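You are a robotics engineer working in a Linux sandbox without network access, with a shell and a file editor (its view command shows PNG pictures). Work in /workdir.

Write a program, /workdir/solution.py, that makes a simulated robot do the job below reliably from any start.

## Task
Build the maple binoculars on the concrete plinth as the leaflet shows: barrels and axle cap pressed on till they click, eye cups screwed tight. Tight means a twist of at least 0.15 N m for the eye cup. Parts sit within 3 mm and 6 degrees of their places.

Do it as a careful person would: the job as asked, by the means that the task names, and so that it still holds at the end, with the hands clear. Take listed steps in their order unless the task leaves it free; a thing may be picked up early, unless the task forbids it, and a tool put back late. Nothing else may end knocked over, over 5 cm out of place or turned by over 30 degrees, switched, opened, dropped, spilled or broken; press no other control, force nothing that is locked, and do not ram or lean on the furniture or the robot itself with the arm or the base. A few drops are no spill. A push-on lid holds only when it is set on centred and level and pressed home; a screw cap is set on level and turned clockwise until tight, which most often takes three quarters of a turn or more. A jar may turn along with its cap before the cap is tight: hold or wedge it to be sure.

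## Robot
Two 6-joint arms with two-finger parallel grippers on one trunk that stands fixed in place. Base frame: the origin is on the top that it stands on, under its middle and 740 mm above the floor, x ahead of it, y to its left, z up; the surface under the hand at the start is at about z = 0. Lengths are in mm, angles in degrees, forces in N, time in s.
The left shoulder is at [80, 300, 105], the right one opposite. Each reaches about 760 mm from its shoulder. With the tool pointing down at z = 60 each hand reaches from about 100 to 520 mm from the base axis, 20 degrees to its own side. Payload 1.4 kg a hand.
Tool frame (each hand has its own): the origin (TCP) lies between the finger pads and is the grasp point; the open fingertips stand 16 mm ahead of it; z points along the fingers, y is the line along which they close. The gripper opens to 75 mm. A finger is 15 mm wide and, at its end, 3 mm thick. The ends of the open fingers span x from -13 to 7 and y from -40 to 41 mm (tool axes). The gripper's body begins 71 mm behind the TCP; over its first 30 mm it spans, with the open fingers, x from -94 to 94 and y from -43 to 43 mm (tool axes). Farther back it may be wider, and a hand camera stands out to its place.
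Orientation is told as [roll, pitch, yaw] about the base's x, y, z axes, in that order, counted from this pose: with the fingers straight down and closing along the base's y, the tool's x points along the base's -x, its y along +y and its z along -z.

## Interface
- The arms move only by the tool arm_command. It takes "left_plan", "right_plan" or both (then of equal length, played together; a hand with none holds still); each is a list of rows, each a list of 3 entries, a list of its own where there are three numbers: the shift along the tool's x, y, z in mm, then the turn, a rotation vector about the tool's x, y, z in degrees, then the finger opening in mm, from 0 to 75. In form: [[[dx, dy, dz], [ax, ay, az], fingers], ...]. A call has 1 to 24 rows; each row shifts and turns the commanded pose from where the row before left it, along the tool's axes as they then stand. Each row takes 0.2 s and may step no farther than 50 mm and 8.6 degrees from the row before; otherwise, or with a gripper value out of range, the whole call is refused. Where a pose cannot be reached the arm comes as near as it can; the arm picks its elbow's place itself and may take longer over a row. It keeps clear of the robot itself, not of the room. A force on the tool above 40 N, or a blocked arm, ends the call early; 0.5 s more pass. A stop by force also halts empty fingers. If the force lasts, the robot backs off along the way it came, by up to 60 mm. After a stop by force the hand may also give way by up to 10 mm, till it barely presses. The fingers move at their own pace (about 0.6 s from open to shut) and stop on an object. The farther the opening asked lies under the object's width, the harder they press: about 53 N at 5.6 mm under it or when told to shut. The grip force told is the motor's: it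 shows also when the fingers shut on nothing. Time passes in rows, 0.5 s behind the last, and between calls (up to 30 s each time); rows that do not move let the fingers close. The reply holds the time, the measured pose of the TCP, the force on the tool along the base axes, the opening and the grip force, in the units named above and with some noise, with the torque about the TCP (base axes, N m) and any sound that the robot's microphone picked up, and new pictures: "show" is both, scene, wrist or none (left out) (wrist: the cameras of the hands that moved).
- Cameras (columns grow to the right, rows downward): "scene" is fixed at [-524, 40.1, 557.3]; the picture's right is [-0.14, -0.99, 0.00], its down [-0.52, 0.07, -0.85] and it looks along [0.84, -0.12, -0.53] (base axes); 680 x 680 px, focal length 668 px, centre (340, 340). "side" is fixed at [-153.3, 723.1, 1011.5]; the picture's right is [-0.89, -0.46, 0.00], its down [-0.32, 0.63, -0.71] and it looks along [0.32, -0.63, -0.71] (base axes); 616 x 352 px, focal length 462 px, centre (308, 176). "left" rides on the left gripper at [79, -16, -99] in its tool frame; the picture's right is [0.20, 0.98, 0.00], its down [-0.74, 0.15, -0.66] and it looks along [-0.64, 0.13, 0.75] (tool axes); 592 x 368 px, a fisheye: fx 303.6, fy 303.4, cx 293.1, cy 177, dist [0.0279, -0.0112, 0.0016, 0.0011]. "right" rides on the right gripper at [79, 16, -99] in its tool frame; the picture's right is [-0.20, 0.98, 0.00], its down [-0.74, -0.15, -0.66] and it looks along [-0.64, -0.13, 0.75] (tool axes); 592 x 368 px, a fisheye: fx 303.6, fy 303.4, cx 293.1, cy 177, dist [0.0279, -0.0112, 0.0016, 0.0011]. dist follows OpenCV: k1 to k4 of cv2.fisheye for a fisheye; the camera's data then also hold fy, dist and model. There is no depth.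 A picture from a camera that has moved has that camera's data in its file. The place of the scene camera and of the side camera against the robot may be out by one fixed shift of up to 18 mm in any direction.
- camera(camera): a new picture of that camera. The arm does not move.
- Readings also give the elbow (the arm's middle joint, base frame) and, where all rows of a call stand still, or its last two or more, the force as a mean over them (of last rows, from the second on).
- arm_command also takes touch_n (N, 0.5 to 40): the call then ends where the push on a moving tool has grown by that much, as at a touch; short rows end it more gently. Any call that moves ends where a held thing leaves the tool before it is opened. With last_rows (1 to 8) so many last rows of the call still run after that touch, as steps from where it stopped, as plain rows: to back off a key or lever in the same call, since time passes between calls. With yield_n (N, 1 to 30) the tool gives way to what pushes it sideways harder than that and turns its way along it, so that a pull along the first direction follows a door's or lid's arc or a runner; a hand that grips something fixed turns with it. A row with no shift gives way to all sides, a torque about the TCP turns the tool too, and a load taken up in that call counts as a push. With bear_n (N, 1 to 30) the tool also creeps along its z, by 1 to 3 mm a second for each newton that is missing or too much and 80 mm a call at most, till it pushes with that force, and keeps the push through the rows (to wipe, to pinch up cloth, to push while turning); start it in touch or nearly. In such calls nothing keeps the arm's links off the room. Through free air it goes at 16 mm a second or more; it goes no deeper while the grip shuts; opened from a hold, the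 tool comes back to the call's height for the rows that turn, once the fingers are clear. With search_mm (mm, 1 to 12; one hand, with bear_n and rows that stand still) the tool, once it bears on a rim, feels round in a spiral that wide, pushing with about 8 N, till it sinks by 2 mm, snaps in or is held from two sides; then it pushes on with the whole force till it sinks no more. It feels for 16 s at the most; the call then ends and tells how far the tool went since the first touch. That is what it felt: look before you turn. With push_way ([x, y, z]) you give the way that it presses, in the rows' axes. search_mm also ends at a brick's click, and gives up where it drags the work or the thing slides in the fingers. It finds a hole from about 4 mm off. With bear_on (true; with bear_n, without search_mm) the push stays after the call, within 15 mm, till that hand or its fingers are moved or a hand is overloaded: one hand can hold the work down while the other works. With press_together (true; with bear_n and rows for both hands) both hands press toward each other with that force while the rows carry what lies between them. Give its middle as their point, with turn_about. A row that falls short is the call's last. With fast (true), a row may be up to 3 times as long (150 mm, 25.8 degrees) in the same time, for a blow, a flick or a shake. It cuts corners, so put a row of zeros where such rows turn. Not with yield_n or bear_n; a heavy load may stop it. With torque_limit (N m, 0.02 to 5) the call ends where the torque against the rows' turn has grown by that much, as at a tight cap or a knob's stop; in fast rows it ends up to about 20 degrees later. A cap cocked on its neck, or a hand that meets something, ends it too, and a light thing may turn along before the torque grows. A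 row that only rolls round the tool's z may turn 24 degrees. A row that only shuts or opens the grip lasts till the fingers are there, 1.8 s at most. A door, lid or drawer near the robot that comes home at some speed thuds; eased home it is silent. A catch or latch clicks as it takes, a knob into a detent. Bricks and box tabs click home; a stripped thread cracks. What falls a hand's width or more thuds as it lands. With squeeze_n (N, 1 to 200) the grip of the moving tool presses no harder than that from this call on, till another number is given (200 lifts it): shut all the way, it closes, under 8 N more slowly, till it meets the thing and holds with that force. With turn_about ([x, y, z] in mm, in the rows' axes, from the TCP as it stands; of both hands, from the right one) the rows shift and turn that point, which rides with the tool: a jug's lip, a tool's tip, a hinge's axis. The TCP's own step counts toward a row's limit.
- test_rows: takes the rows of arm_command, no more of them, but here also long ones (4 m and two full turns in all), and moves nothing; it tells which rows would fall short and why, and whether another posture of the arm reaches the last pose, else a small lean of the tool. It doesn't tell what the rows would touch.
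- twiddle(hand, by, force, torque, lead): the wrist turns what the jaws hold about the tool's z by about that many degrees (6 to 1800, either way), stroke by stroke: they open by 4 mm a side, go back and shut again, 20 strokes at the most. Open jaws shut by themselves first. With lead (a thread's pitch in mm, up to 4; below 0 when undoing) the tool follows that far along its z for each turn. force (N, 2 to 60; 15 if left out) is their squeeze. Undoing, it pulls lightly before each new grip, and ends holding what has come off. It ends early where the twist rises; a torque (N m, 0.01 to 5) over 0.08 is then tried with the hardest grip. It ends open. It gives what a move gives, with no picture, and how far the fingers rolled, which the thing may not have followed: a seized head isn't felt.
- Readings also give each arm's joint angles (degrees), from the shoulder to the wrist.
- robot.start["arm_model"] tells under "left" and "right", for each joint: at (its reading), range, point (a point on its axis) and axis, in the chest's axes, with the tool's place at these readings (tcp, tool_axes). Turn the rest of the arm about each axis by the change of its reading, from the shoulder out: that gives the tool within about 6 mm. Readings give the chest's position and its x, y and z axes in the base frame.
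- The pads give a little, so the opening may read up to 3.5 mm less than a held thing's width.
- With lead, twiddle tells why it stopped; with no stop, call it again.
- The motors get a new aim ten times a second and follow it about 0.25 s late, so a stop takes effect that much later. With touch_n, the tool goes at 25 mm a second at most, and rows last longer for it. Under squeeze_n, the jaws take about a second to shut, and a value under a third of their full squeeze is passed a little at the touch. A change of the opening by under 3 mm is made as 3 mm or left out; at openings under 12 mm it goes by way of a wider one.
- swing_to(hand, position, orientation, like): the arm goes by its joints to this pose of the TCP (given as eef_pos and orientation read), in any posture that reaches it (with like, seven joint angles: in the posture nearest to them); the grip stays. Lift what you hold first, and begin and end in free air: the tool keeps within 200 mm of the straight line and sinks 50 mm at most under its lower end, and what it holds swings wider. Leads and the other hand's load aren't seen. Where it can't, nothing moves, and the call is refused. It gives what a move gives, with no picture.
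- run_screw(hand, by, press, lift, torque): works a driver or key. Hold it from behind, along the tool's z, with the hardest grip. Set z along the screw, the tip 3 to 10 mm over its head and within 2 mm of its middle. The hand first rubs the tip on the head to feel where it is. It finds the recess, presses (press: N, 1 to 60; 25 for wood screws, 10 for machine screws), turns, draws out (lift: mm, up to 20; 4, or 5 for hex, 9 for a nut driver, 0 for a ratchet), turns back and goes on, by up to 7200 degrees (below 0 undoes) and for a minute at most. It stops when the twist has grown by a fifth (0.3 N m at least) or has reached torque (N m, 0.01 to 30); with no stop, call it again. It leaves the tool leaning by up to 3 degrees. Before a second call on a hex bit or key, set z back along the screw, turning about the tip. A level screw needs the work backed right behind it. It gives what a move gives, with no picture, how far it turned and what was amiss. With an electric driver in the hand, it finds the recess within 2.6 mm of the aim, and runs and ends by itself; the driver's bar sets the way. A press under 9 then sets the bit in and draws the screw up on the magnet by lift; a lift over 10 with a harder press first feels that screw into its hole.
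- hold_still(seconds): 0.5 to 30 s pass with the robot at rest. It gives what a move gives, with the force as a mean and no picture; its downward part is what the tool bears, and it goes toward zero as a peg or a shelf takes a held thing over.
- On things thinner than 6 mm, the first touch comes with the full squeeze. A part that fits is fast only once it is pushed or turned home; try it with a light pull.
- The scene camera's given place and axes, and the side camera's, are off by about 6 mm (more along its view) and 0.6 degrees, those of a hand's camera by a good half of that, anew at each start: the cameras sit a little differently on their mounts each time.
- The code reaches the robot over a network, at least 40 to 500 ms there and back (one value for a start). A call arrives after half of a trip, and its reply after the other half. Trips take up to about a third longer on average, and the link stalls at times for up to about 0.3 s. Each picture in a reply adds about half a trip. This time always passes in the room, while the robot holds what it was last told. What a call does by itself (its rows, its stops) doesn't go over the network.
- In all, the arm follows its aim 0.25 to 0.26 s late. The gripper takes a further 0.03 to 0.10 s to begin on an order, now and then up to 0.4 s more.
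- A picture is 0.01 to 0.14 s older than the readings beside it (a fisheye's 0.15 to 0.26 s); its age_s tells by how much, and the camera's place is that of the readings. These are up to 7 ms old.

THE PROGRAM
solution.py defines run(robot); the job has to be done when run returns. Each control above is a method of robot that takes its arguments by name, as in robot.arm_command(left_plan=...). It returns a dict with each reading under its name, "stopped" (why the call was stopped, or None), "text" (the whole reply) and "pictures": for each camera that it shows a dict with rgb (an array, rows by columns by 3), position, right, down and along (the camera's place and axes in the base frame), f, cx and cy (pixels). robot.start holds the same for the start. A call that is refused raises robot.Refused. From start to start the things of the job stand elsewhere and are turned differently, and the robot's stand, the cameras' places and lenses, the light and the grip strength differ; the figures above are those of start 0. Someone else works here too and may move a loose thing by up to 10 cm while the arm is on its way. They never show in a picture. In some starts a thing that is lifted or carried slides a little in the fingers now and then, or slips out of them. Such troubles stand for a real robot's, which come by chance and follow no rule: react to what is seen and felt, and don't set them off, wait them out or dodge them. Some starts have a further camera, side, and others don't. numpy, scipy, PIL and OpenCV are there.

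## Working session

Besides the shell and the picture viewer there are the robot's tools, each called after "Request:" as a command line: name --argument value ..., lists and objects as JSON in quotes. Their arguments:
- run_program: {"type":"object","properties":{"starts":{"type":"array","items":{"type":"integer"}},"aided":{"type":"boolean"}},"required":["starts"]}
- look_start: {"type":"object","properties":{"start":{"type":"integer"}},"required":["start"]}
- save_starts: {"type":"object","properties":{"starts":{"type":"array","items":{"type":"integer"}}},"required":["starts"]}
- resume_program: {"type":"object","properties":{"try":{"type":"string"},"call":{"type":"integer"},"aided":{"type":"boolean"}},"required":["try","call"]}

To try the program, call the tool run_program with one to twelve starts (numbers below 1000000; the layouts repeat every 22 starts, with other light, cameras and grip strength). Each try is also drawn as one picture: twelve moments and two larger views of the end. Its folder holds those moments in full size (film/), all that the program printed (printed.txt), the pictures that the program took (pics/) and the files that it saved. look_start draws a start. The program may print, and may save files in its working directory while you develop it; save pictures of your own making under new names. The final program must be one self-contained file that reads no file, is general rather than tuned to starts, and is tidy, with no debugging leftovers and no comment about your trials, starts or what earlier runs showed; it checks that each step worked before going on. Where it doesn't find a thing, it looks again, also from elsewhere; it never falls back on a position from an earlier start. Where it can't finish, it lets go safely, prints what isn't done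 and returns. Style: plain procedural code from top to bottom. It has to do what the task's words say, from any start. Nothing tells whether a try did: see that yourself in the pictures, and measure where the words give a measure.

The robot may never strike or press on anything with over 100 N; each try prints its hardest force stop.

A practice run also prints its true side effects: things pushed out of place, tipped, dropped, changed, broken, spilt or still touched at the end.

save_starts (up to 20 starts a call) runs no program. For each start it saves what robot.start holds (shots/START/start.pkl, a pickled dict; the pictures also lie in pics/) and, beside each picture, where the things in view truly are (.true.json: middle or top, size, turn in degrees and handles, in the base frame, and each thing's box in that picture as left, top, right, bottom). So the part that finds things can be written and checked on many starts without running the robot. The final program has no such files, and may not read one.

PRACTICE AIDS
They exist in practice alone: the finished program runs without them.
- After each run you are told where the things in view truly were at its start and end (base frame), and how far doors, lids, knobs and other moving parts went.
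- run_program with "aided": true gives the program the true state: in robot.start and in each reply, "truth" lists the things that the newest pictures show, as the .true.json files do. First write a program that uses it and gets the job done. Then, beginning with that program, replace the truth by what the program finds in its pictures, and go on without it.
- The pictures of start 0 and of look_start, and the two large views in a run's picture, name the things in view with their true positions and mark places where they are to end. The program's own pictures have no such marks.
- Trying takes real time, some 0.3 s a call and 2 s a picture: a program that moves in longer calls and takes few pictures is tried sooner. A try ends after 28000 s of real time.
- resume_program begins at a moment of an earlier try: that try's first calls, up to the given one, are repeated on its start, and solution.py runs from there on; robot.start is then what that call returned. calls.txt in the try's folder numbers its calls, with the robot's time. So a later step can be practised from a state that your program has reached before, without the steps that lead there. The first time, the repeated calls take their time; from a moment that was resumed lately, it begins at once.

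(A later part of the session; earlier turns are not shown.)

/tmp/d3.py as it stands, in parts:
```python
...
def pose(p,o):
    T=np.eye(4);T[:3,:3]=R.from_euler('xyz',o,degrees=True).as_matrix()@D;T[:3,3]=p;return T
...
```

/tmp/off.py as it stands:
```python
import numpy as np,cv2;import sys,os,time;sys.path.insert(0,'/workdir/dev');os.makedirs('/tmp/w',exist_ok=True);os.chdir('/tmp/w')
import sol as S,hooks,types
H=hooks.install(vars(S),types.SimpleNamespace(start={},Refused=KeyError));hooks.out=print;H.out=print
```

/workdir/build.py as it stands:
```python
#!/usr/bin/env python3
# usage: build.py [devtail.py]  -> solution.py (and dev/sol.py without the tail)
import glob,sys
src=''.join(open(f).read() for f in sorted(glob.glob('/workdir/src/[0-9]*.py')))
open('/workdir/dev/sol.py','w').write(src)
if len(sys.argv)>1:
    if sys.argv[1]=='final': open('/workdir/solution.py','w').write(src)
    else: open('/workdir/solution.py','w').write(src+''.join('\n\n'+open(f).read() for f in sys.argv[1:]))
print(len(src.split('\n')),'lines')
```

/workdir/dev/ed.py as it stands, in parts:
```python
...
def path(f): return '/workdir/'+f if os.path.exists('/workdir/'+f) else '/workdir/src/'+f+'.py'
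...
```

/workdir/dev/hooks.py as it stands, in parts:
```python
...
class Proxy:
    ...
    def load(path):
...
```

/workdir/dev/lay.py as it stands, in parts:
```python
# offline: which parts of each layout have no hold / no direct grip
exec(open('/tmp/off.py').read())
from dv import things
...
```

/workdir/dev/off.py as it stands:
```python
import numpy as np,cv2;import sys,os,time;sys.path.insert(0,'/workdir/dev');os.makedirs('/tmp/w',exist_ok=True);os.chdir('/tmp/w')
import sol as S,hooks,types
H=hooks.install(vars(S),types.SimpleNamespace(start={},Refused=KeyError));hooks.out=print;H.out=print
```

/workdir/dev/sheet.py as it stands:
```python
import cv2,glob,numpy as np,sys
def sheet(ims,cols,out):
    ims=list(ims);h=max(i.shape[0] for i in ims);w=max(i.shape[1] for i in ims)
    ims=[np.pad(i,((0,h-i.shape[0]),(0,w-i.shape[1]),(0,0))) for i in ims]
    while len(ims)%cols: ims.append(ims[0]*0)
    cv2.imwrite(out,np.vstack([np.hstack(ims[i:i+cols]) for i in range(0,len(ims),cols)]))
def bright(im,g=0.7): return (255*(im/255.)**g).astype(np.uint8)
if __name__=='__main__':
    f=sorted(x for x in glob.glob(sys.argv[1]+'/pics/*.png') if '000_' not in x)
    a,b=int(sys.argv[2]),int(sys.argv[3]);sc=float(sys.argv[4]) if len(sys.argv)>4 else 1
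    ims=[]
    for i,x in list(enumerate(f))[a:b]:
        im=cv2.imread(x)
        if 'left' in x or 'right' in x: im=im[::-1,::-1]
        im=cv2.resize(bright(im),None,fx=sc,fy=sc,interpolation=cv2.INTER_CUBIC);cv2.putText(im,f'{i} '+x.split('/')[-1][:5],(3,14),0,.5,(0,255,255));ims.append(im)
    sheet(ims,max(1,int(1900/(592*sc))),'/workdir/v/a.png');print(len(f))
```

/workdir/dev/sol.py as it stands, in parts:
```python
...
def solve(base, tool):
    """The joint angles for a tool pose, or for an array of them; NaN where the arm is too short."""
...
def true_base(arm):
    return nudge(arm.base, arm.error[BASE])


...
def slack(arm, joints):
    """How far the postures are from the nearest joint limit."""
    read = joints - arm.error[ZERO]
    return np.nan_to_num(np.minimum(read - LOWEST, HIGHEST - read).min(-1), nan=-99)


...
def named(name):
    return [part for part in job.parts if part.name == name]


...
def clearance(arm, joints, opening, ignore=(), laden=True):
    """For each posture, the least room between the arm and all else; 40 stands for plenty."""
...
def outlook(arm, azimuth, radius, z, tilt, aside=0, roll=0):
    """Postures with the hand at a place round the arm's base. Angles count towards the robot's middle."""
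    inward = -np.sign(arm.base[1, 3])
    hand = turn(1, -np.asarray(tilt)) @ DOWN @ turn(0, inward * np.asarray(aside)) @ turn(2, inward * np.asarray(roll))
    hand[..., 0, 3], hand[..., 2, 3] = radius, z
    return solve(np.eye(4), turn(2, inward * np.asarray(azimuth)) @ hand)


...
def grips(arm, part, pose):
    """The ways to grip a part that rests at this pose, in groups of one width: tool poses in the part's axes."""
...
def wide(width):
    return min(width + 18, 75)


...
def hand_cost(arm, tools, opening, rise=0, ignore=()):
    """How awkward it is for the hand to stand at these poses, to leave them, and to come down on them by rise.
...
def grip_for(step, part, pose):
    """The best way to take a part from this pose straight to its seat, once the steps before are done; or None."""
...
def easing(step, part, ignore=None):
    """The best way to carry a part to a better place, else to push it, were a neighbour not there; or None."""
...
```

```bash
cd /workdir; for r in 134 68 90 66 70 71 77; do echo == $r; grep -hE "press|PRINT|PLACED (barrel|bridge)" runs/049_start$r/log.txt | awk '/press_on/{f=1} f' | grep -vE "^$" | cut -c1-150 | head -14; done
```

```text
== 134
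[361]    press_on 
[367]     press -> al/ac [0.01 0.14] over-top -5.8 over-seat 1.5 tilt [0.8  0.13] yaw 0.0 F [-2.8, -1.4, -1.6] w 14.7 True
[367]    press_on -> True
[371] carry_out -> PLACED barrel [-0.19  0.13  1.04  0.  ] slant 0.6
[406]    press -> al/ac [0.81 0.55] over-top -3.0 over-seat 4.3 tilt [2.1  1.77] yaw 0.0 F [0.9, -0.3, -1.4] w 14.7 
[406]    press_on 
[413]     press -> al/ac [-0.3  -0.12] over-top -6.9 over-seat 0.4 tilt [0.43 0.3 ] yaw 0.0 F [-3.4, -0.8, 0.0] w 14.7 True
[413]    press_on -> True
[417] carry_out -> PLACED barrel [ 0.34 -0.32  0.27  0.  ] slant 0.5
[443] carry_out -> PLACED bridge [0.71 0.26 0.31 0.23] slant 0.6
[443] PRINT dev end
== 68
[324]    press_on 
[329]     press -> al/ac [-0.25  0.61] over-top -6.3 over-seat 1.0 tilt [0.81 0.2 ] yaw 0.0 F [-3.7, -0.9, -2.2] w 14.8 True
[329]    press_on -> True
[333] carry_out -> PLACED barrel [-0.06  0.2   0.37  0.  ] slant 0.5
[357]    press -> al/ac [ 0.91 -0.18] over-top -3.0 over-seat 4.3 tilt [1.12 1.76] yaw 0.0 F [-2.7, -2.2, -1.6] w 14.8 
[357]    press_on 
[363]     press -> al/ac [-0.93  1.03] over-top -7.2 over-seat 0.1 tilt [ 0.28 -0.15] yaw 0.0 F [-2.3, -1.4, -0.7] w 14.8 True
[363]    press_on -> True
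[367] carry_out -> PLACED barrel [ 0.63 -0.44 -0.02  0.  ] slant 0.1
[396] carry_out -> PLACED bridge [0.58 0.09 0.48 0.12] slant 0.3
[396] PRINT dev end
== 90
[389]    press_on 
[394]     press -> al/ac [ 0.12 -0.52] over-top -5.9 over-seat 1.4 tilt [0.98 0.43] yaw 0.0 F [-2.1, -0.6, -1.8] w 14.9 True
[394]    press_on -> True
[398] carry_out -> PLACED barrel [-0.33  0.04  1.13  0.  ] slant 0.9
[422]    press -> al/ac [0.53 0.18] over-top -2.9 over-seat 4.4 tilt [1.9  1.97] yaw 0.0 F [-1.8, -0.4, -1.9] w 14.9 
[441]    press -> al/ac [ 0.99 -0.13] over-top -2.7 over-seat 4.6 tilt [2.07 2.07] yaw 0.0 F [-1.9, 0.2, -2.8] w 14.9 
[451]    press -> al/ac [0.3  1.24] over-top -2.9 over-seat 4.4 tilt [2.18 2.17] yaw 0.0 F [-2.6, -2.9, -1.8] w 14.9 
[463]    press -> al/ac [ 0.47 -0.15] over-top -3.3 over-seat 4.0 tilt [2.35 2.57] yaw 0.0 F [-2.2, -1.6, -2.5] w 14.9 
[463]    press_on 
[470]     press -> al/ac [-0.67  1.26] over-top -6.7 over-seat 0.6 tilt [0.5 0.4] yaw 0.0 F [-2.6, -3.6, -0.1] w 14.9 True
[470]    press_on -> True
[474] carry_out -> PLACED barrel [ 0.26 -0.51  0.91  0.  ] slant 0.3
[505] carry_out -> PLACED bridge [ 0.61  0.19 -0.06  0.03] slant 0.7
[505] PRINT dev end
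== 66
[322]    press_on 
[327]     press -> al/ac [-0.27  0.72] over-top -7.3 over-seat 0.0 tilt [0.92 0.11] yaw 0.0 F [-1.1, -0.8, -1.1] w 14.7 True
[327]    press_on -> True
[331] carry_out -> PLACED barrel [-0.33  0.25  0.51  0.  ] slant 0.2
[359]    press -> al/ac [ 0.41 -0.28] over-top -3.7 over-seat 3.6 tilt [ 1.87 -0.12] yaw 0.0 F [-0.6, 0.0, -0.3] w 14.7 
[359]    press_on 
[364]     press -> al/ac [-0.59 -0.71] over-top -7.0 over-seat 0.3 tilt [ 0.99 -0.  ] yaw 0.0 F [0.9, 0.5, 0.4] w 14.7 True
[364]    press_on -> True
[368] carry_out -> PLACED barrel [-0.35 -0.05  0.33  0.  ] slant 0.6
[382] PRINT Trying again: the left arm was stopped on its way.
[384] PRINT Trying again: the bridge has slipped out.
[422] carry_out -> PLACED bridge [0.81 0.28 1.26 0.14] slant 0.6
[422] PRINT dev end
== 70
[302]    press_on 
[307]     press -> al/ac [-0.24 -0.22] over-top -7.5 over-seat -0.2 tilt [0.68 0.12] yaw 0.0 F [-1.8, -1.3, -2.1] w 14.6 True
[307]    press_on -> True
[311] carry_out -> PLACED barrel [ 0.18 -0.    0.68  0.  ] slant 0.2
[337]    press -> al/ac [-0.05 -1.1 ] over-top -3.9 over-seat 3.4 tilt [1.35 0.21] yaw 0.0 F [-1.5, 0.4, -0.9] w 14.6 
[337]    press_on 
[342]     press -> al/ac [-1.34  0.14] over-top -6.7 over-seat 0.6 tilt [0.83 0.09] yaw 0.0 F [-0.8, 0.0, -1.0] w 14.6 True
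[342]    press_on -> True
[346] carry_out -> PLACED barrel [-0.52 -0.72  0.83  0.  ] slant 0.4
[390] carry_out -> PLACED bridge [-0.64 -0.22  0.98 -0.04] slant 0.4
[390] PRINT dev end
== 71
[329]    press_on 
[334]     press -> al/ac [-1.26  0.34] over-top -7.5 over-seat -0.2 tilt [0.92 0.38] yaw 0.0 F [0.0, -0.8, 0.3] w 14.6 True
[334]    press_on -> True
[338] carry_out -> PLACED barrel [ 0.66 -0.36  0.74  0.  ] slant 0.3
[365]    press -> al/ac [-1.25  0.59] over-top -3.5 over-seat 3.8 tilt [1.82 0.41] yaw 0.0 F [-1.1, -1.0, -1.8] w 14.6 
[365]    press_on 
[371]     press -> al/ac [-0.76 -0.08] over-top -6.5 over-seat 0.8 tilt [1.09 0.19] yaw 0.0 F [-2.0, -0.7, 1.3] w 14.6 True
[371]    press_on -> True
[375] carry_out -> PLACED barrel [ 0.45 -0.46  0.32  0.  ] slant 0.9
[410] carry_out -> PLACED bridge [ 0.99 -0.41  0.8   0.08] slant 0.5
[410] PRINT dev end
== 77
[300]    press_on 
[306]     press -> al/ac [-0.63  0.03] over-top -6.7 over-seat 0.6 tilt [0.73 0.28] yaw 0.0 F [1.9, -0.8, 1.0] w 14.5 True
[306]    press_on -> True
[310] carry_out -> PLACED barrel [ 0.1  -0.19  0.56  0.  ] slant 0.4
[338]    press -> al/ac [1.22 0.3 ] over-top -3.1 over-seat 4.2 tilt [1.02 0.17] yaw 0.0 F [0.2, 0.0, 0.9] w 14.7 
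[338]    press_on 
[343]     press -> al/ac [-0.98  0.59] over-top -7.8 over-seat -0.5 tilt [0.81 0.07] yaw 0.0 F [2.3, 0.2, 2.1] w 14.7 True
[343]    press_on -> True
[347] carry_out -> PLACED barrel [ 0.15 -0.13  0.29  0.  ] slant 0.2
[379] carry_out -> PLACED bridge [-0.19  0.25  0.71 -0.2 ] slant 0.4
[379] PRINT dev end
```

```bash
cd /workdir; cat /tmp/f.sh; bash /tmp/f.sh 049_start132 130 436 170 | grep -vE "settle|look" | head -120
```

```text
grep -v "stops so far" /workdir/runs/$1/log.txt | awk -F'[][]' -v a=$2 -v b=$3 '/^\[/{n=$2} n>=a && n<=b' | cut -c1-${4:-200}
[131]  pick -> width 6.7 in hand off plan [ 1.9  -0.68  0.14  0.59  1.44  0.59]
[132]  anchor moved [ 0.04 -0.83  2.57 -1.92  0.04  0.  ] strain [ 0.14 -2.41  1.82 -3.19  0.32 -0.02] -> [ 0.01  0.12 -2.31  1.33  0.   -0.07]
[142] move_nearer -> True [ 449.3  -160.18    0.04] slant 0.1
[142] carry_out === 0 lens hood cpu 33 real 360
[142]  pick right lens hood2 at [ 267. -320.] slant 0 w 56 cost 5.7 tilt 17 q [ -8. -13. 137.  51. -16. -67.] -> [ 248. -106.   22.] slant 0 q [ 45.  -5. 125.  43.  -3.  
[153]  pick -> width 54.2 in hand off plan [ 0.3  -1.18 -0.44  0.56  0.63  0.26]
[153]  put_on lens hood
[160]   level_out -> al/ac [ 0.82 -0.66] over-top 4.9 over-seat 14.9 tilt [-0.19  0.03] yaw 0.0 F [1.4, 1.6, 1.0] w 54.2
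[160]   engage lens hood
[167]    line_up -> PECK want [ 0.03 -0.  ] got [0.12 0.17] yaw 0.00 0.00
[168]    dip -> al/ac [1.08 0.92] over-top 0.1 over-seat 10.1 tilt [ 0.59 -0.14] yaw 0.0 F [0.1, -1.8, 1.5] w 54.1 
[170]    press -> al/ac [0.99 0.48] over-top -0.1 over-seat 9.9 tilt [ 0.65 -0.13] yaw 0.0 F [0.5, 0.9, -0.3] w 54.1 
[171]    dip -> al/ac [2.07 0.5 ] over-top 6.0 over-seat 16.0 tilt [-0.64 -0.04] yaw 0.0 F [0.9, 1.0, -0.5] w 54.1 
[175]    line_up -> PECK want [-0.89 -0.15] got [-1.12 -0.01] yaw 0.00 0.00
[176]    dip -> al/ac [-0.94  0.88] over-top -1.3 over-seat 8.7 tilt [ 1.18 -0.11] yaw 0.0 F [-1.6, -1.4, 0.8] w 54.1 
[178]    press -> al/ac [-0.89 -0.2 ] over-top -1.0 over-seat 9.0 tilt [ 1.12 -0.21] yaw 0.0 F [-1.1, 1.1, -0.6] w 54.1 
[179]    dip -> al/ac [1.11 0.29] over-top 6.8 over-seat 16.8 tilt [-0.56 -0.02] yaw 0.0 F [1.6, 2.4, 0.9] w 54.1 
[186]    line_up -> PECK want [ 0.97 -0.14] got [ 0.71 -0.15] yaw 0.00 0.00
[187]    dip -> al/ac [ 0.49 -0.1 ] over-top -0.8 over-seat 9.2 tilt [ 0.8  -0.04] yaw 0.0 F [-0.3, 0.3, 2.8] w 54.1 
[189]    press -> al/ac [ 0.58 -0.4 ] over-top -0.5 over-seat 9.5 tilt [ 0.74 -0.14] yaw 0.0 F [-0.3, 2.0, 0.3] w 54.1 
[190]    dip -> al/ac [ 3.09 -0.5 ] over-top 7.4 over-seat 17.4 tilt [-1.06 -0.02] yaw 0.0 F [0.9, 1.6, -0.1] w 54.1 
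[196]    line_up -> PECK want [1.53 0.33] got [1.61 0.26] yaw 0.00 0.00
[197]    dip -> al/ac [1.96 0.79] over-top -0.4 over-seat 9.6 tilt [ 0.47 -0.18] yaw 0.0 F [0.0, -0.4, 2.8] w 54.1 
[199]    press -> al/ac [ 1.98 -0.24] over-top -0.2 over-seat 9.8 tilt [ 0.53 -0.17] yaw 0.0 F [0.2, 1.1, -0.4] w 54.1 
[200]    dip -> al/ac [3.81 0.4 ] over-top 6.9 over-seat 16.9 tilt [-1.07 -0.19] yaw 0.0 F [1.0, 1.3, 0.1] w 54.1 
[208]    line_up -> PECK want [-0.3  -0.85] got [-0.16 -0.89] yaw 0.00 0.00
[209]    dip -> al/ac [-0.31 -0.37] over-top -0.4 over-seat 9.6 tilt [0.9  0.04] yaw 0.0 F [-1.0, -0.1, 2.4] w 54.1 
[211]    press -> al/ac [ 0.21 -0.66] over-top -0.2 over-seat 9.8 tilt [0.86 0.05] yaw 0.0 F [0.7, 1.0, 0.6] w 54.1 
[212]    dip -> al/ac [ 1.9  -1.36] over-top 6.4 over-seat 16.4 tilt [-0.64  0.19] yaw 0.0 F [0.3, 0.7, 0.8] w 54.1 
[216]    line_up -> PECK want [-0.58  0.88] got [-0.49  0.79] yaw 0.00 0.00
[217]    dip -> al/ac [-0.52  0.6 ] over-top -0.3 over-seat 9.7 tilt [ 0.99 -0.36] yaw 0.0 F [-0.2, -0.4, 0.4] w 54.1 
[219]    press -> al/ac [-0.58  0.35] over-top -0.5 over-seat 9.5 tilt [ 1.04 -0.46] yaw 0.0 F [0.8, 2.1, 0.1] w 54.1 
[220]    dip -> al/ac [1.53 0.96] over-top 7.8 over-seat 17.8 tilt [-0.76 -0.38] yaw 0.0 F [1.3, 1.5, 0.8] w 54.1 
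[227]    line_up -> PECK want [-0.7  -1.94] got [-0.92 -1.94] yaw 0.00 0.00
[228]    dip -> al/ac [-1.1  -1.18] over-top -0.8 over-seat 9.2 tilt [1.1  0.47] yaw 0.0 F [-1.5, -1.9, 0.4] w 54.1 
[230]    press -> al/ac [-0.47 -1.88] over-top -0.0 over-seat 10.0 tilt [0.95 0.37] yaw 0.0 F [0.8, 0.2, -1.7] w 54.0 
[231]    dip -> al/ac [ 0.58 -2.39] over-top 6.0 over-seat 16.0 tilt [-0.33  0.54] yaw 0.0 F [1.2, 1.6, -0.9] w 54.0 
[242]    line_up -> PECK want [0.9  1.46] got [0.74 1.5 ] yaw 0.00 0.00
[243]    dip -> al/ac [0.99 1.7 ] over-top -1.0 over-seat 9.0 tilt [ 0.73 -0.62] yaw 0.0 F [-0.4, -0.4, 1.4] w 54.1 
[245]    press -> al/ac [0.93 2.46] over-top -0.8 over-seat 9.2 tilt [ 0.81 -0.52] yaw 0.0 F [1.2, -0.6, -0.7] w 54.1 
[246]    dip -> al/ac [2.92 1.79] over-top 6.7 over-seat 16.7 tilt [-0.91 -0.54] yaw 0.0 F [0.7, 1.0, 1.0] w 54.1 
[253]    line_up -> PECK want [ 1.18 -0.93] got [ 1.09 -1.  ] yaw 0.00 0.00
[254]    dip -> al/ac [ 0.97 -0.5 ] over-top -0.5 over-seat 9.5 tilt [0.62 0.15] yaw 0.0 F [-1.1, -1.5, 0.9] w 54.1 
[256]    press -> al/ac [ 1.46 -1.26] over-top -0.2 over-seat 9.8 tilt [0.58 0.16] yaw 0.0 F [0.6, 0.6, -0.4] w 54.1 
[257]    dip -> al/ac [ 3.27 -1.4 ] over-top 6.8 over-seat 16.8 tilt [-1.02  0.34] yaw 0.0 F [1.9, 1.1, -0.1] w 54.1 
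[268]    line_up -> PECK want [1.99 1.34] got [1.96 1.04] yaw 0.00 0.00
[269]    dip -> al/ac [1.68 1.89] over-top -0.9 over-seat 9.1 tilt [ 0.64 -0.44] yaw 0.0 F [-1.2, -0.3, 1.7] w 54.1 
[271]    press -> al/ac [2.22 1.32] over-top -0.7 over-seat 9.3 tilt [ 0.59 -0.34] yaw 0.0 F [1.7, 1.1, 0.0] w 54.1 
[272]    dip -> al/ac [4.05 0.74] over-top 6.4 over-seat 16.4 tilt [-1.01 -0.34] yaw 0.0 F [1.0, 2.6, -0.5] w 54.0 
[277]    line_up -> PECK want [-1.81 -0.53] got [-1.92 -0.63] yaw 0.00 0.00
[278]    dip -> al/ac [-1.97  0.14] over-top -0.4 over-seat 9.6 tilt [1.2  0.11] yaw 0.0 F [-0.1, -0.2, 2.3] w 54.0 
[280]    press -> al/ac [-2.07 -0.7 ] over-top -0.7 over-seat 9.3 tilt [1.25 0.11] yaw 0.0 F [1.0, -0.3, -0.2] w 54.0 
[281]    dip -> al/ac [-0.14 -0.48] over-top 6.7 over-seat 16.7 tilt [-0.34  0.17] yaw 0.0 F [1.8, 2.0, 0.6] w 54.0 
[296]    line_up -> PECK want [-0.45  1.83] got [-0.66  1.79] yaw 0.00 0.00
[297]    dip -> al/ac [-0.44  3.16] over-top -0.7 over-seat 9.3 tilt [ 1.16 -0.72] yaw 0.0 F [-1.0, -1.3, 0.1] w 54.0 
[299]    press -> al/ac [-0.57  3.3 ] over-top -0.9 over-seat 9.1 tilt [ 1.23 -0.74] yaw 0.0 F [0.2, 0.8, 0.4] w 54.0 
[300]    dip -> al/ac [2.1  3.15] over-top 7.5 over-seat 17.5 tilt [-0.69 -0.7 ] yaw 0.0 F [0.1, 0.3, -0.6] w 54.0 
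[300] PRINT Trying again: the lens hood does not go on.
[303] set_aside 
[313] carry_out === 0 lens hood cpu 42 real 609
[313]  pick right lens hood2 at [ 398. -521.] slant 0 w 56 cost 5.6 tilt 17 q [-33.  25.  95.  43.  -1.  -3.] -> [ 247. -107.   22.] slant 0 q [ 46.  -5. 125.  44.   3.  
[324]  pick -> width 54.0 in hand off plan [ 0.71 -1.08 -0.28  0.11 -0.25 -0.06]
[324]  put_on lens hood
[333]   level_out -> al/ac [0.3  0.24] over-top 5.0 over-seat 15.0 tilt [0.33 0.12] yaw 0.0 F [-0.9, -0.1, -0.7] w 54.0
[333]   engage lens hood
[340]    line_up -> PECK want [0.04 0.01] got [0.29 0.18] yaw 0.00 0.00
[341]    dip -> al/ac [-0.43  0.08] over-top -4.3 over-seat 5.7 tilt [1.71 0.95] yaw 0.0 F [-1.2, -1.9, -1.3] w 54.0 
[342]    slide_home -> al/ac [-0.49 -1.03] over-top -9.9 over-seat 0.1 tilt [0.11 0.1 ] yaw 0.0 F [0.1, 1.0, 0.4] w 54.0 True
[342]   engage -> al/ac [-0.49 -1.03] over-top -9.9 over-seat 0.1 tilt [0.11 0.1 ] yaw 0.0 F [0.1, 1.0, 0.4] w 54.0
[346]   find_on_guides -> 0.75 [ 0.41  0.55 -0.31  0.  ]
[346] carry_out -> PLACED lens hood [ 0.41  0.55 -0.31  0.  ] slant 0.4
[346] carry_out === 1 lens hood cpu 44 real 656
[346]  pick right lens hood17 at [  50. -144.] slant 0 w 56 cost 6.9 tilt 10 q [ 91. -24. 143.  52.   4.  31.] -> [176. -31.  22.] slant 0 q [ 66.   7. 113.  51.   1.  12
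[356]  pick -> width 54.7 in hand off plan [-0.25 -0.7  -0.51 -0.53 -0.17 -0.43]
[356]  put_on lens hood
[362]   level_out -> al/ac [0.52 0.55] over-top 5.0 over-seat 15.0 tilt [-0.44  0.06] yaw 0.0 F [0.2, -0.6, -1.0] w 54.7
[362]   engage lens hood
[369]    line_up -> PECK want [-0.04  0.08] got [-0.21  0.05] yaw 0.00 0.00
[370]    dip -> al/ac [-0.28 -0.99] over-top -3.6 over-seat 6.4 tilt [1.06 0.76] yaw 0.0 F [0.4, -2.1, -0.2] w 54.7 
[371]    slide_home -> al/ac [-0.76  0.07] over-top -10.3 over-seat -0.3 tilt [-0.22  0.27] yaw 0.0 F [1.0, 1.4, 0.7] w 54.7 True
[371]   engage -> al/ac [-0.76  0.07] over-top -10.3 over-seat -0.3 tilt [-0.22  0.27] yaw 0.0 F [1.0, 1.4, 0.7] w 54.7
[374]   find_on_guides -> 0.77 [0.12 1.08 0.22 0.  ]
[374] carry_out -> PLACED lens hood [0.12 1.08 0.22 0.  ] slant 0.2
[374] carry_out === 2 lens cpu 46 real 694
[374]  pick right lens4 at [ 218. -433.] slant 0 w 41 cost 5.6 tilt 10 q [-44. -10. 136.  50.   9.  61.] -> [ 247. -106.   51.] slant 0 q [ 45.   1. 115.  56.   2.  16.]
[386]  pick -> width 39.6 in hand off plan [ 0.77 -0.9   0.28 -0.59 -0.26 -0.14]
[386]  put_on lens
[395]   level_out -> al/ac [-0.03  1.29] over-top 4.3 over-seat 11.6 tilt [0.09 0.09] yaw 0.0 F [0.4, 0.7, -1.2] w 39.6
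[395]   engage lens
[399]    line_up -> PECK want [ 0.1  -0.09] got [ 0.07 -0.1 ] yaw 0.00 0.00
[400]    dip -> al/ac [-0.56 -0.86] over-top -4.0 over-seat 3.3 tilt [1.66 0.94] yaw 0.0 F [-0.4, -0.7, -1.4] w 39.6 
[401]    slide_home -> al/ac [-0.13 -0.43] over-top -6.2 over-seat 1.1 tilt [0.   0.05] yaw 0.0 F [0.9, 1.0, -0.6] w 39.6 True
[401]   engage -> al/ac [-0.13 -0.43] over-top -6.2 over-seat 1.1 tilt [0.   0.05] yaw 0.0 F [0.9, 1.0, -0.6] w 39.6
[405]   find_on_guides -> 0.94 [0.25 0.25 0.37 0.  ]
[405] carry_out -> PLACED lens [0.25 0.25 0.37 0.  ] slant 0.4
[405] carry_out === 3 lens cpu 47 real 740
[405]  pick left lens7 at [181. 229.] slant 0 w 41 cost 6.8 tilt 17 q [-35. -26. 147.  57. -16. -79.] -> [176. -31.  51.] slant 0 q [-70.  14. 101.  49.  -1.  -8.]
[411] PRINT Trying again: the lens is not where it was.
[413] carry_out === 3 lens cpu 48 real 750
[413]  move_nearer lens
[413]   best_move -> None
[413]   best_push -> None
[413]   best_move -> None
[413]   best_push -> None
[413]   best_move -> None
[413]   best_push -> None
[413]   best_move -> None
[413]   best_push -> None
[413]  move_nearer -> False [139.54 301.83   0.02] slant 0.0
[413] PRINT Trying again: the lens cannot be got at.
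[414] search ['lens']
[416] carry_out === 3 lens cpu 50 real 757
[416]  move_nearer lens
[416]   best_move -> None
[416]   best_push -> None
[416]   best_move -> None
[416]   best_push -> None
[416]   best_move -> None
[416]   best_push -> None
[416]   best_move -> None
```

```bash
cd /workdir; python3 - <<'E'
import cv2,glob,sys;sys.path.insert(0,'/workdir/dev')
from sheet import *
fs=sorted(glob.glob('/workdir/runs/049_start132/ov/*.jpg'))
print([f[-8:-4] for f in fs if 145<int(f[-8:-4])<175 or 320<int(f[-8:-4])<345 or int(f[-8:-4])>404])
E
ls runs/049_start132/st | tail -30 | tr '\n' ' '; bash /tmp/f.sh 049_start132 142 175 190; bash /tmp/f.sh 049_start132 313 341 190
```

```text
['0147', '0152', '0156', '0158', '0161', '0164', '0167', '0172', '0323', '0328', '0331', '0334', '0337', '0340', '0405', '0409', '0411', '0416', '0420', '0423', '0426', '0430', '0433', '0436']
0313_pick.pkl 0324_put_on.pkl 0333_engage.pkl 0346_carry_out.pkl 0346_pick.pkl 0356_put_on.pkl 0362_engage.pkl 0374_carry_out.pkl 0374_pick.pkl 0386_put_on.pkl 0395_engage.pkl 0405_carry_out.pkl 0405_pick.pkl 0413_carry_out.pkl 0413_move_nearer.pkl 0416_carry_out.pkl 0416_move_nearer.pkl 0420_carry_out.pkl 0420_move_nearer.pkl 0423_carry_out.pkl 0423_move_nearer.pkl 0426_carry_out.pkl 0426_move_nearer.pkl 0430_carry_out.pkl 0430_move_nearer.pkl 0433_carry_out.pkl 0433_move_nearer.pkl 0436_carry_out.pkl 0436_end.pkl 0436_move_nearer.pkl [142]  look r 18  hou10:96
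[142] move_nearer -> True [ 449.3  -160.18    0.04] slant 0.1
[142] carry_out === 0 lens hood cpu 33 real 360
[142]  pick right lens hood2 at [ 267. -320.] slant 0 w 56 cost 5.7 tilt 17 q [ -8. -13. 137.  51. -16. -67.] -> [ 248. -106.   22.] slant 0 q [ 45.  -5. 125.  43.  -3.  -7.]
[144]   look r 18  pli0:91
[147]   look r 18  pli0:100 hoo2:78 cup5:93
[150]   settle 2 steps [ 0.62  1.03 -2.29 -0.21  0.38  0.22] -> [ 0.75 -0.02  0.33 -0.61 -0.14 -0.3 ] 0.7
[152]   look r 18  pli0:100 hoo2:79 cup5:95
[153]  pick -> width 54.2 in hand off plan [ 0.3  -1.18 -0.44  0.56  0.63  0.26]
[153]  put_on lens hood
[156]   look r 18 HELD 68% step [ 0.07  0.04 -0.01 -0.67  0.43  0.22] pli0:97 hoo2:69
[158]   look r 18 HELD 75% step [ 0.12 -0.02 -0.02 -0.01  0.26  0.02] pli0:95 hoo2:76
[160]    settle 0 steps [-1.04 -0.13 -0.38 -0.12  0.15 -0.04] -> [-1.04 -0.13 -0.38 -0.12  0.15 -0.04] 0.8
[160]   level_out -> al/ac [ 0.82 -0.66] over-top 4.9 over-seat 14.9 tilt [-0.19  0.03] yaw 0.0 F [1.4, 1.6, 1.0] w 54.2
[160]   engage lens hood
[161]     look r 18 HELD 79% step [ 0.04  0.04  0.07 -0.08  0.19  0.02] pli0:96 hoo2:79
[163]     settle 2 steps [ 0.53  0.64 -0.42  0.79 -0.83 -0.09] -> [ 0.75  0.59  0.47  0.95 -0.76 -1.09] 2.6
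[164]     look r 18 HELD 78% step [ 0.06  0.03  0.03 -0.21  0.16  0.08] pli0:96 hoo2:78
[166]     settle 2 steps [-0.36  0.8   0.35  0.99 -0.65 -0.92] -> [-0.15  0.2   0.26  0.71 -0.88  0.29] 0.8
[167]     look r 18 HELD 78% step [ 0.08  0.02  0.01 -0.05  0.19  0.02] pli0:96 hoo2:79
[167]    line_up -> PECK want [ 0.03 -0.  ] got [0.12 0.17] yaw 0.00 0.00
[168]    dip -> al/ac [1.08 0.92] over-top 0.1 over-seat 10.1 tilt [ 0.59 -0.14] yaw 0.0 F [0.1, -1.8, 1.5] w 54.1 
[170]    press -> al/ac [0.99 0.48] over-top -0.1 over-seat 9.9 tilt [ 0.65 -0.13] yaw 0.0 F [0.5, 0.9, -0.3] w 54.1 
[171]    dip -> al/ac [2.07 0.5 ] over-top 6.0 over-seat 16.0 tilt [-0.64 -0.04] yaw 0.0 F [0.9, 1.0, -0.5] w 54.1 
[172]     look r 18 HELD 79% step [-0.13 -0.02  0.1   0.12 -0.43 -0.04] pli0:97 hoo2:79
[174]     settle 2 steps [-0.71 -1.29 -1.51  0.42 -0.59  0.2 ] -> [-0.26 -0.22 -0.53  0.84 -0.83 -0.15] 0.7
[175]     look r 18 HELD 79% step [-0.13  0.01  0.11  0.12 -0.39 -0.04] pli0:96 hoo2:79
[175]    line_up -> PECK want [-0.89 -0.15] got [-1.12 -0.01] yaw 0.00 0.00
[313]  look r 18  
[313] carry_out === 0 lens hood cpu 42 real 609
[313]  pick right lens hood2 at [ 398. -521.] slant 0 w 56 cost 5.6 tilt 17 q [-33.  25.  95.  43.  -1.  -3.] -> [ 247. -107.   22.] slant 0 q [ 46.  -5. 125.  44.   3.  12.]
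[316]   look r 18  
[318]   look r 18  bar9:98 bar16:100 hoo2:81
[321]   settle 2 steps [-1.6   0.31 -3.6   0.38  0.25  0.01] -> [-0.68  0.53 -0.14 -0.07 -0.06  0.14] 0.7
[323]   look r 18  bar9:98 bar16:100 hoo2:80
[324]  pick -> width 54.0 in hand off plan [ 0.71 -1.08 -0.28  0.11 -0.25 -0.06]
[324]  put_on lens hood
[328]   look r 18 HELD 75% step [-0.08 -0.    0.17 -0.03 -0.03  0.04] pli0:98 hoo2:75
[331]   look r 18 HELD 79% step [ 0.07 -0.    0.1   0.07  0.21 -0.  ] pli0:99 hoo2:80
[333]    settle 1 steps [-0.46 -0.66 -1.94  0.02 -0.03  0.13] -> [-0.18 -0.34 -0.55  0.25 -0.25  0.14] 0.6
[333]   level_out -> al/ac [0.3  0.24] over-top 5.0 over-seat 15.0 tilt [0.33 0.12] yaw 0.0 F [-0.9, -0.1, -0.7] w 54.0
[333]   engage lens hood
[334]     look r 18 HELD 80% step [ 0.2  -0.02  0.02  0.17  0.34 -0.04] pli0:98 hoo2:80
[336]     settle 2 steps [ 1.5   0.35 -0.48  1.17 -1.05 -0.03] -> [-0.17 -0.44 -0.71  1.19 -0.53 -1.06] 1.1
[337]     look r 18 HELD 79% step [ 0.23  0.05 -0.03  0.1   0.4  -0.03] pli0:98 hoo2:79
[339]     settle 2 steps [-0.34 -0.2  -0.33  1.2  -0.62 -1.  ] -> [-0.23 -0.34 -0.32  1.15 -0.66 -0.81] 1.1
[340]     look r 18 HELD 80% step [ 0.21  0.05 -0.    0.02  0.39 -0.  ] pli0:97 hoo2:80
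[340]    line_up -> PECK want [0.04 0.01] got [0.29 0.18] yaw 0.00 0.00
[341]    dip -> al/ac [-0.43  0.08] over-top -4.3 over-seat 5.7 tilt [1.71 0.95] yaw 0.0 F [-1.2, -1.9, -1.3] w 54.0 
```

```bash
cd /workdir; python3 - <<'E'
import cv2,glob,sys;sys.path.insert(0,'/workdir/dev')
from sheet import *
ims=[cv2.imread('/workdir/runs/049_start132/ov/%s.jpg'%n) for n in('0167','0340','0411','0416')]
print(ims[0].shape)
sheet(ims,2,'/tmp/a.png')
E
```

```text
(552, 888, 3)
```

View /tmp/a.png

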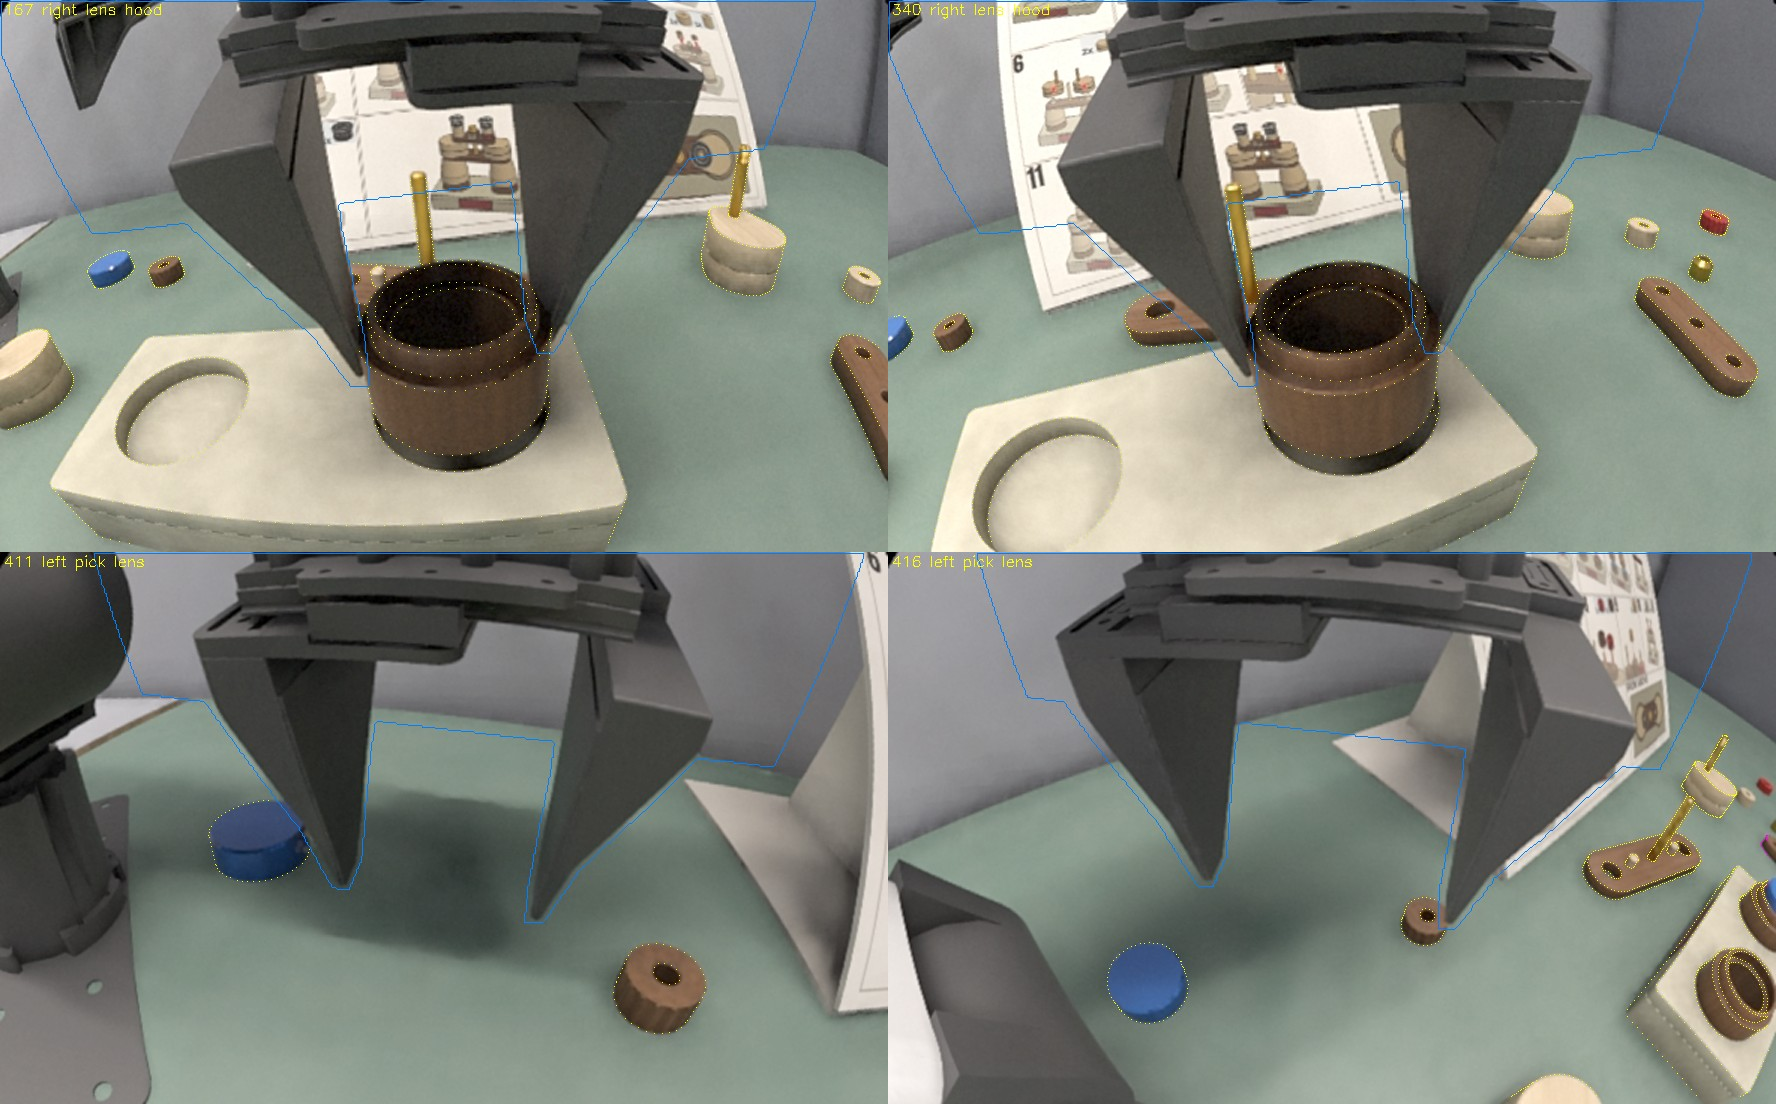

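```bash
cd /workdir; ./build.py final >/dev/null; cat > /tmp/r1.py <<'E'
exec(open('/tmp/off.py').read())
np.set_printoptions(precision=1,suppress=True,linewidth=200)
H.load('049_start132/st/0413_move_nearer')
J=S.job;part=[p for p in S.named('lens') if not p.built][0];step=J.steps[3]
print(part.pose[:3,3],{n:(S.true_base(a)[:3,3],a.rest) for n,a in J.arms.items()})
def report():
  for arm in J.arms.values():
    for g in S.grips(arm,part,part.pose):
        T=part.pose@g.tools;q=S.solve(S.true_base(arm),T);m=S.slack(arm,q);ok=m>0
        c=S.hand_cost(arm,T,S.wide(g.width),ignore=[part])
        print(arm.name,'reachable',ok.sum(),'best slack',m.max(),'finite',np.isfinite(c).sum(),c.min())
        for i in np.argsort(-m)[:5]: print('   tilt',g.tilts[i],'q',q[i],'slack %.1f'%m[i],'clear',S.clearance(arm,np.nan_to_num(q[i:i+1]),S.wide(g.width),[part],False))
report()
L=J.arms['left']
for az in(-40,-60,-80):
    L.rest=S.outlook(L,az,150,165,5);print('left parked at',az,'clear',S.clearance(L,L.rest[None],75));report()
    print(S.grip_for(step,part,part.pose), S.easing(step,part))
E
python3 /tmp/r1.py 2>&1 | cut -c1-200
```

```text
[139.5 301.8   0. ] {'right': (array([  62.4, -298.6,   -3.1]), array([  0. , -20.6, 111.6,  84.1,  -0. ,   0. ])), 'left': (array([ 56.9, 309.1,  -3. ]), array([  0. , -20.6, 111.6,  84.1,  -0. ,   0
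right reachable 40 best slack 66.02662158969306 finite 0 inf
   tilt 60.0 q [ 80.5  40.7  92.2 -12.7  -8.6  -4.1] slack 66.0 clear [-41.3]
   tilt 60.0 q [ 84.5  40.7  92.1 -12.4   7.9   5.5] slack 63.3 clear [-52.3]
   tilt 60.0 q [ 76.6  43.   87.4  -7.4 -24.7 -14.4] slack 61.3 clear [-29.8]
   tilt 55.0 q [80.7 42.1 85.6 -2.4 -8.1 -4.8] slack 59.5 clear [-44.8]
   tilt 60.0 q [88.4 42.9 87.2 -6.6 23.9 15.8] slack 59.4 clear [-53.]
left reachable 194 best slack 27.65581582713247 finite 0 inf
   tilt -12.0 q [ -2.3 -13.1 143.9  62.7   0.7  -2.2] slack 27.7 clear [-52.2]
   tilt -12.0 q [ -9.5 -13.3 144.   62.7  -0.8   5.5] slack 27.6 clear [-53.5]
   tilt -12.0 q [  4.9 -13.8 144.3  62.7   2.1  -9.9] slack 27.6 clear [-41.]
   tilt -12.0 q [-16.7 -14.4 144.6  62.7  -2.2  13.2] slack 27.6 clear [-53.2]
   tilt -12.0 q [ 12.1 -15.2 145.3  62.8   3.5 -17.6] slack 27.5 clear [-27.5]
left parked at -40 clear [1.3]
right reachable 40 best slack 66.02662158969306 finite 0 inf
   tilt 60.0 q [ 80.5  40.7  92.2 -12.7  -8.6  -4.1] slack 66.0 clear [-41.3]
   tilt 60.0 q [ 84.5  40.7  92.1 -12.4   7.9   5.5] slack 63.3 clear [-52.3]
   tilt 60.0 q [ 76.6  43.   87.4  -7.4 -24.7 -14.4] slack 61.3 clear [-29.]
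   tilt 55.0 q [80.7 42.1 85.6 -2.4 -8.1 -4.8] slack 59.5 clear [-44.8]
   tilt 60.0 q [88.4 42.9 87.2 -6.6 23.9 15.8] slack 59.4 clear [-53.]
left reachable 194 best slack 27.65581582713247 finite 0 inf
   tilt -12.0 q [ -2.3 -13.1 143.9  62.7   0.7  -2.2] slack 27.7 clear [-52.2]
   tilt -12.0 q [ -9.5 -13.3 144.   62.7  -0.8   5.5] slack 27.6 clear [-53.5]
   tilt -12.0 q [  4.9 -13.8 144.3  62.7   2.1  -9.9] slack 27.6 clear [-41.]
   tilt -12.0 q [-16.7 -14.4 144.6  62.7  -2.2  13.2] slack 27.6 clear [-53.2]
   tilt -12.0 q [ 12.1 -15.2 145.3  62.8   3.5 -17.6] slack 27.5 clear [-27.5]
[413] best_move -> None
[413] best_push -> None
None None
left parked at -60 clear [8.6]
right reachable 40 best slack 66.02662158969306 finite 0 inf
   tilt 60.0 q [ 80.5  40.7  92.2 -12.7  -8.6  -4.1] slack 66.0 clear [-41.3]
   tilt 60.0 q [ 84.5  40.7  92.1 -12.4   7.9   5.5] slack 63.3 clear [-52.3]
   tilt 60.0 q [ 76.6  43.   87.4  -7.4 -24.7 -14.4] slack 61.3 clear [-29.]
   tilt 55.0 q [80.7 42.1 85.6 -2.4 -8.1 -4.8] slack 59.5 clear [-44.8]
   tilt 60.0 q [88.4 42.9 87.2 -6.6 23.9 15.8] slack 59.4 clear [-53.]
left reachable 194 best slack 27.65581582713247 finite 0 inf
   tilt -12.0 q [ -2.3 -13.1 143.9  62.7   0.7  -2.2] slack 27.7 clear [-52.2]
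   tilt -12.0 q [ -9.5 -13.3 144.   62.7  -0.8   5.5] slack 27.6 clear [-53.5]
   tilt -12.0 q [  4.9 -13.8 144.3  62.7   2.1  -9.9] slack 27.6 clear [-41.]
   tilt -12.0 q [-16.7 -14.4 144.6  62.7  -2.2  13.2] slack 27.6 clear [-53.2]
   tilt -12.0 q [ 12.1 -15.2 145.3  62.8   3.5 -17.6] slack 27.5 clear [-27.5]
[413] best_move -> None
[413] best_push -> None
None None
left parked at -80 clear [5.4]
right reachable 40 best slack 66.02662158969306 finite 0 inf
   tilt 60.0 q [ 80.5  40.7  92.2 -12.7  -8.6  -4.1] slack 66.0 clear [-41.3]
   tilt 60.0 q [ 84.5  40.7  92.1 -12.4   7.9   5.5] slack 63.3 clear [-52.3]
   tilt 60.0 q [ 76.6  43.   87.4  -7.4 -24.7 -14.4] slack 61.3 clear [-29.]
   tilt 55.0 q [80.7 42.1 85.6 -2.4 -8.1 -4.8] slack 59.5 clear [-44.8]
   tilt 60.0 q [88.4 42.9 87.2 -6.6 23.9 15.8] slack 59.4 clear [-53.]
left reachable 194 best slack 27.65581582713247 finite 0 inf
   tilt -12.0 q [ -2.3 -13.1 143.9  62.7   0.7  -2.2] slack 27.7 clear [-52.2]
   tilt -12.0 q [ -9.5 -13.3 144.   62.7  -0.8   5.5] slack 27.6 clear [-53.5]
   tilt -12.0 q [  4.9 -13.8 144.3  62.7   2.1  -9.9] slack 27.6 clear [-41.]
   tilt -12.0 q [-16.7 -14.4 144.6  62.7  -2.2  13.2] slack 27.6 clear [-53.2]
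   tilt -12.0 q [ 12.1 -15.2 145.3  62.8   3.5 -17.6] slack 27.5 clear [-27.5]
[413] best_move -> None
[413] best_push -> None
None None
```

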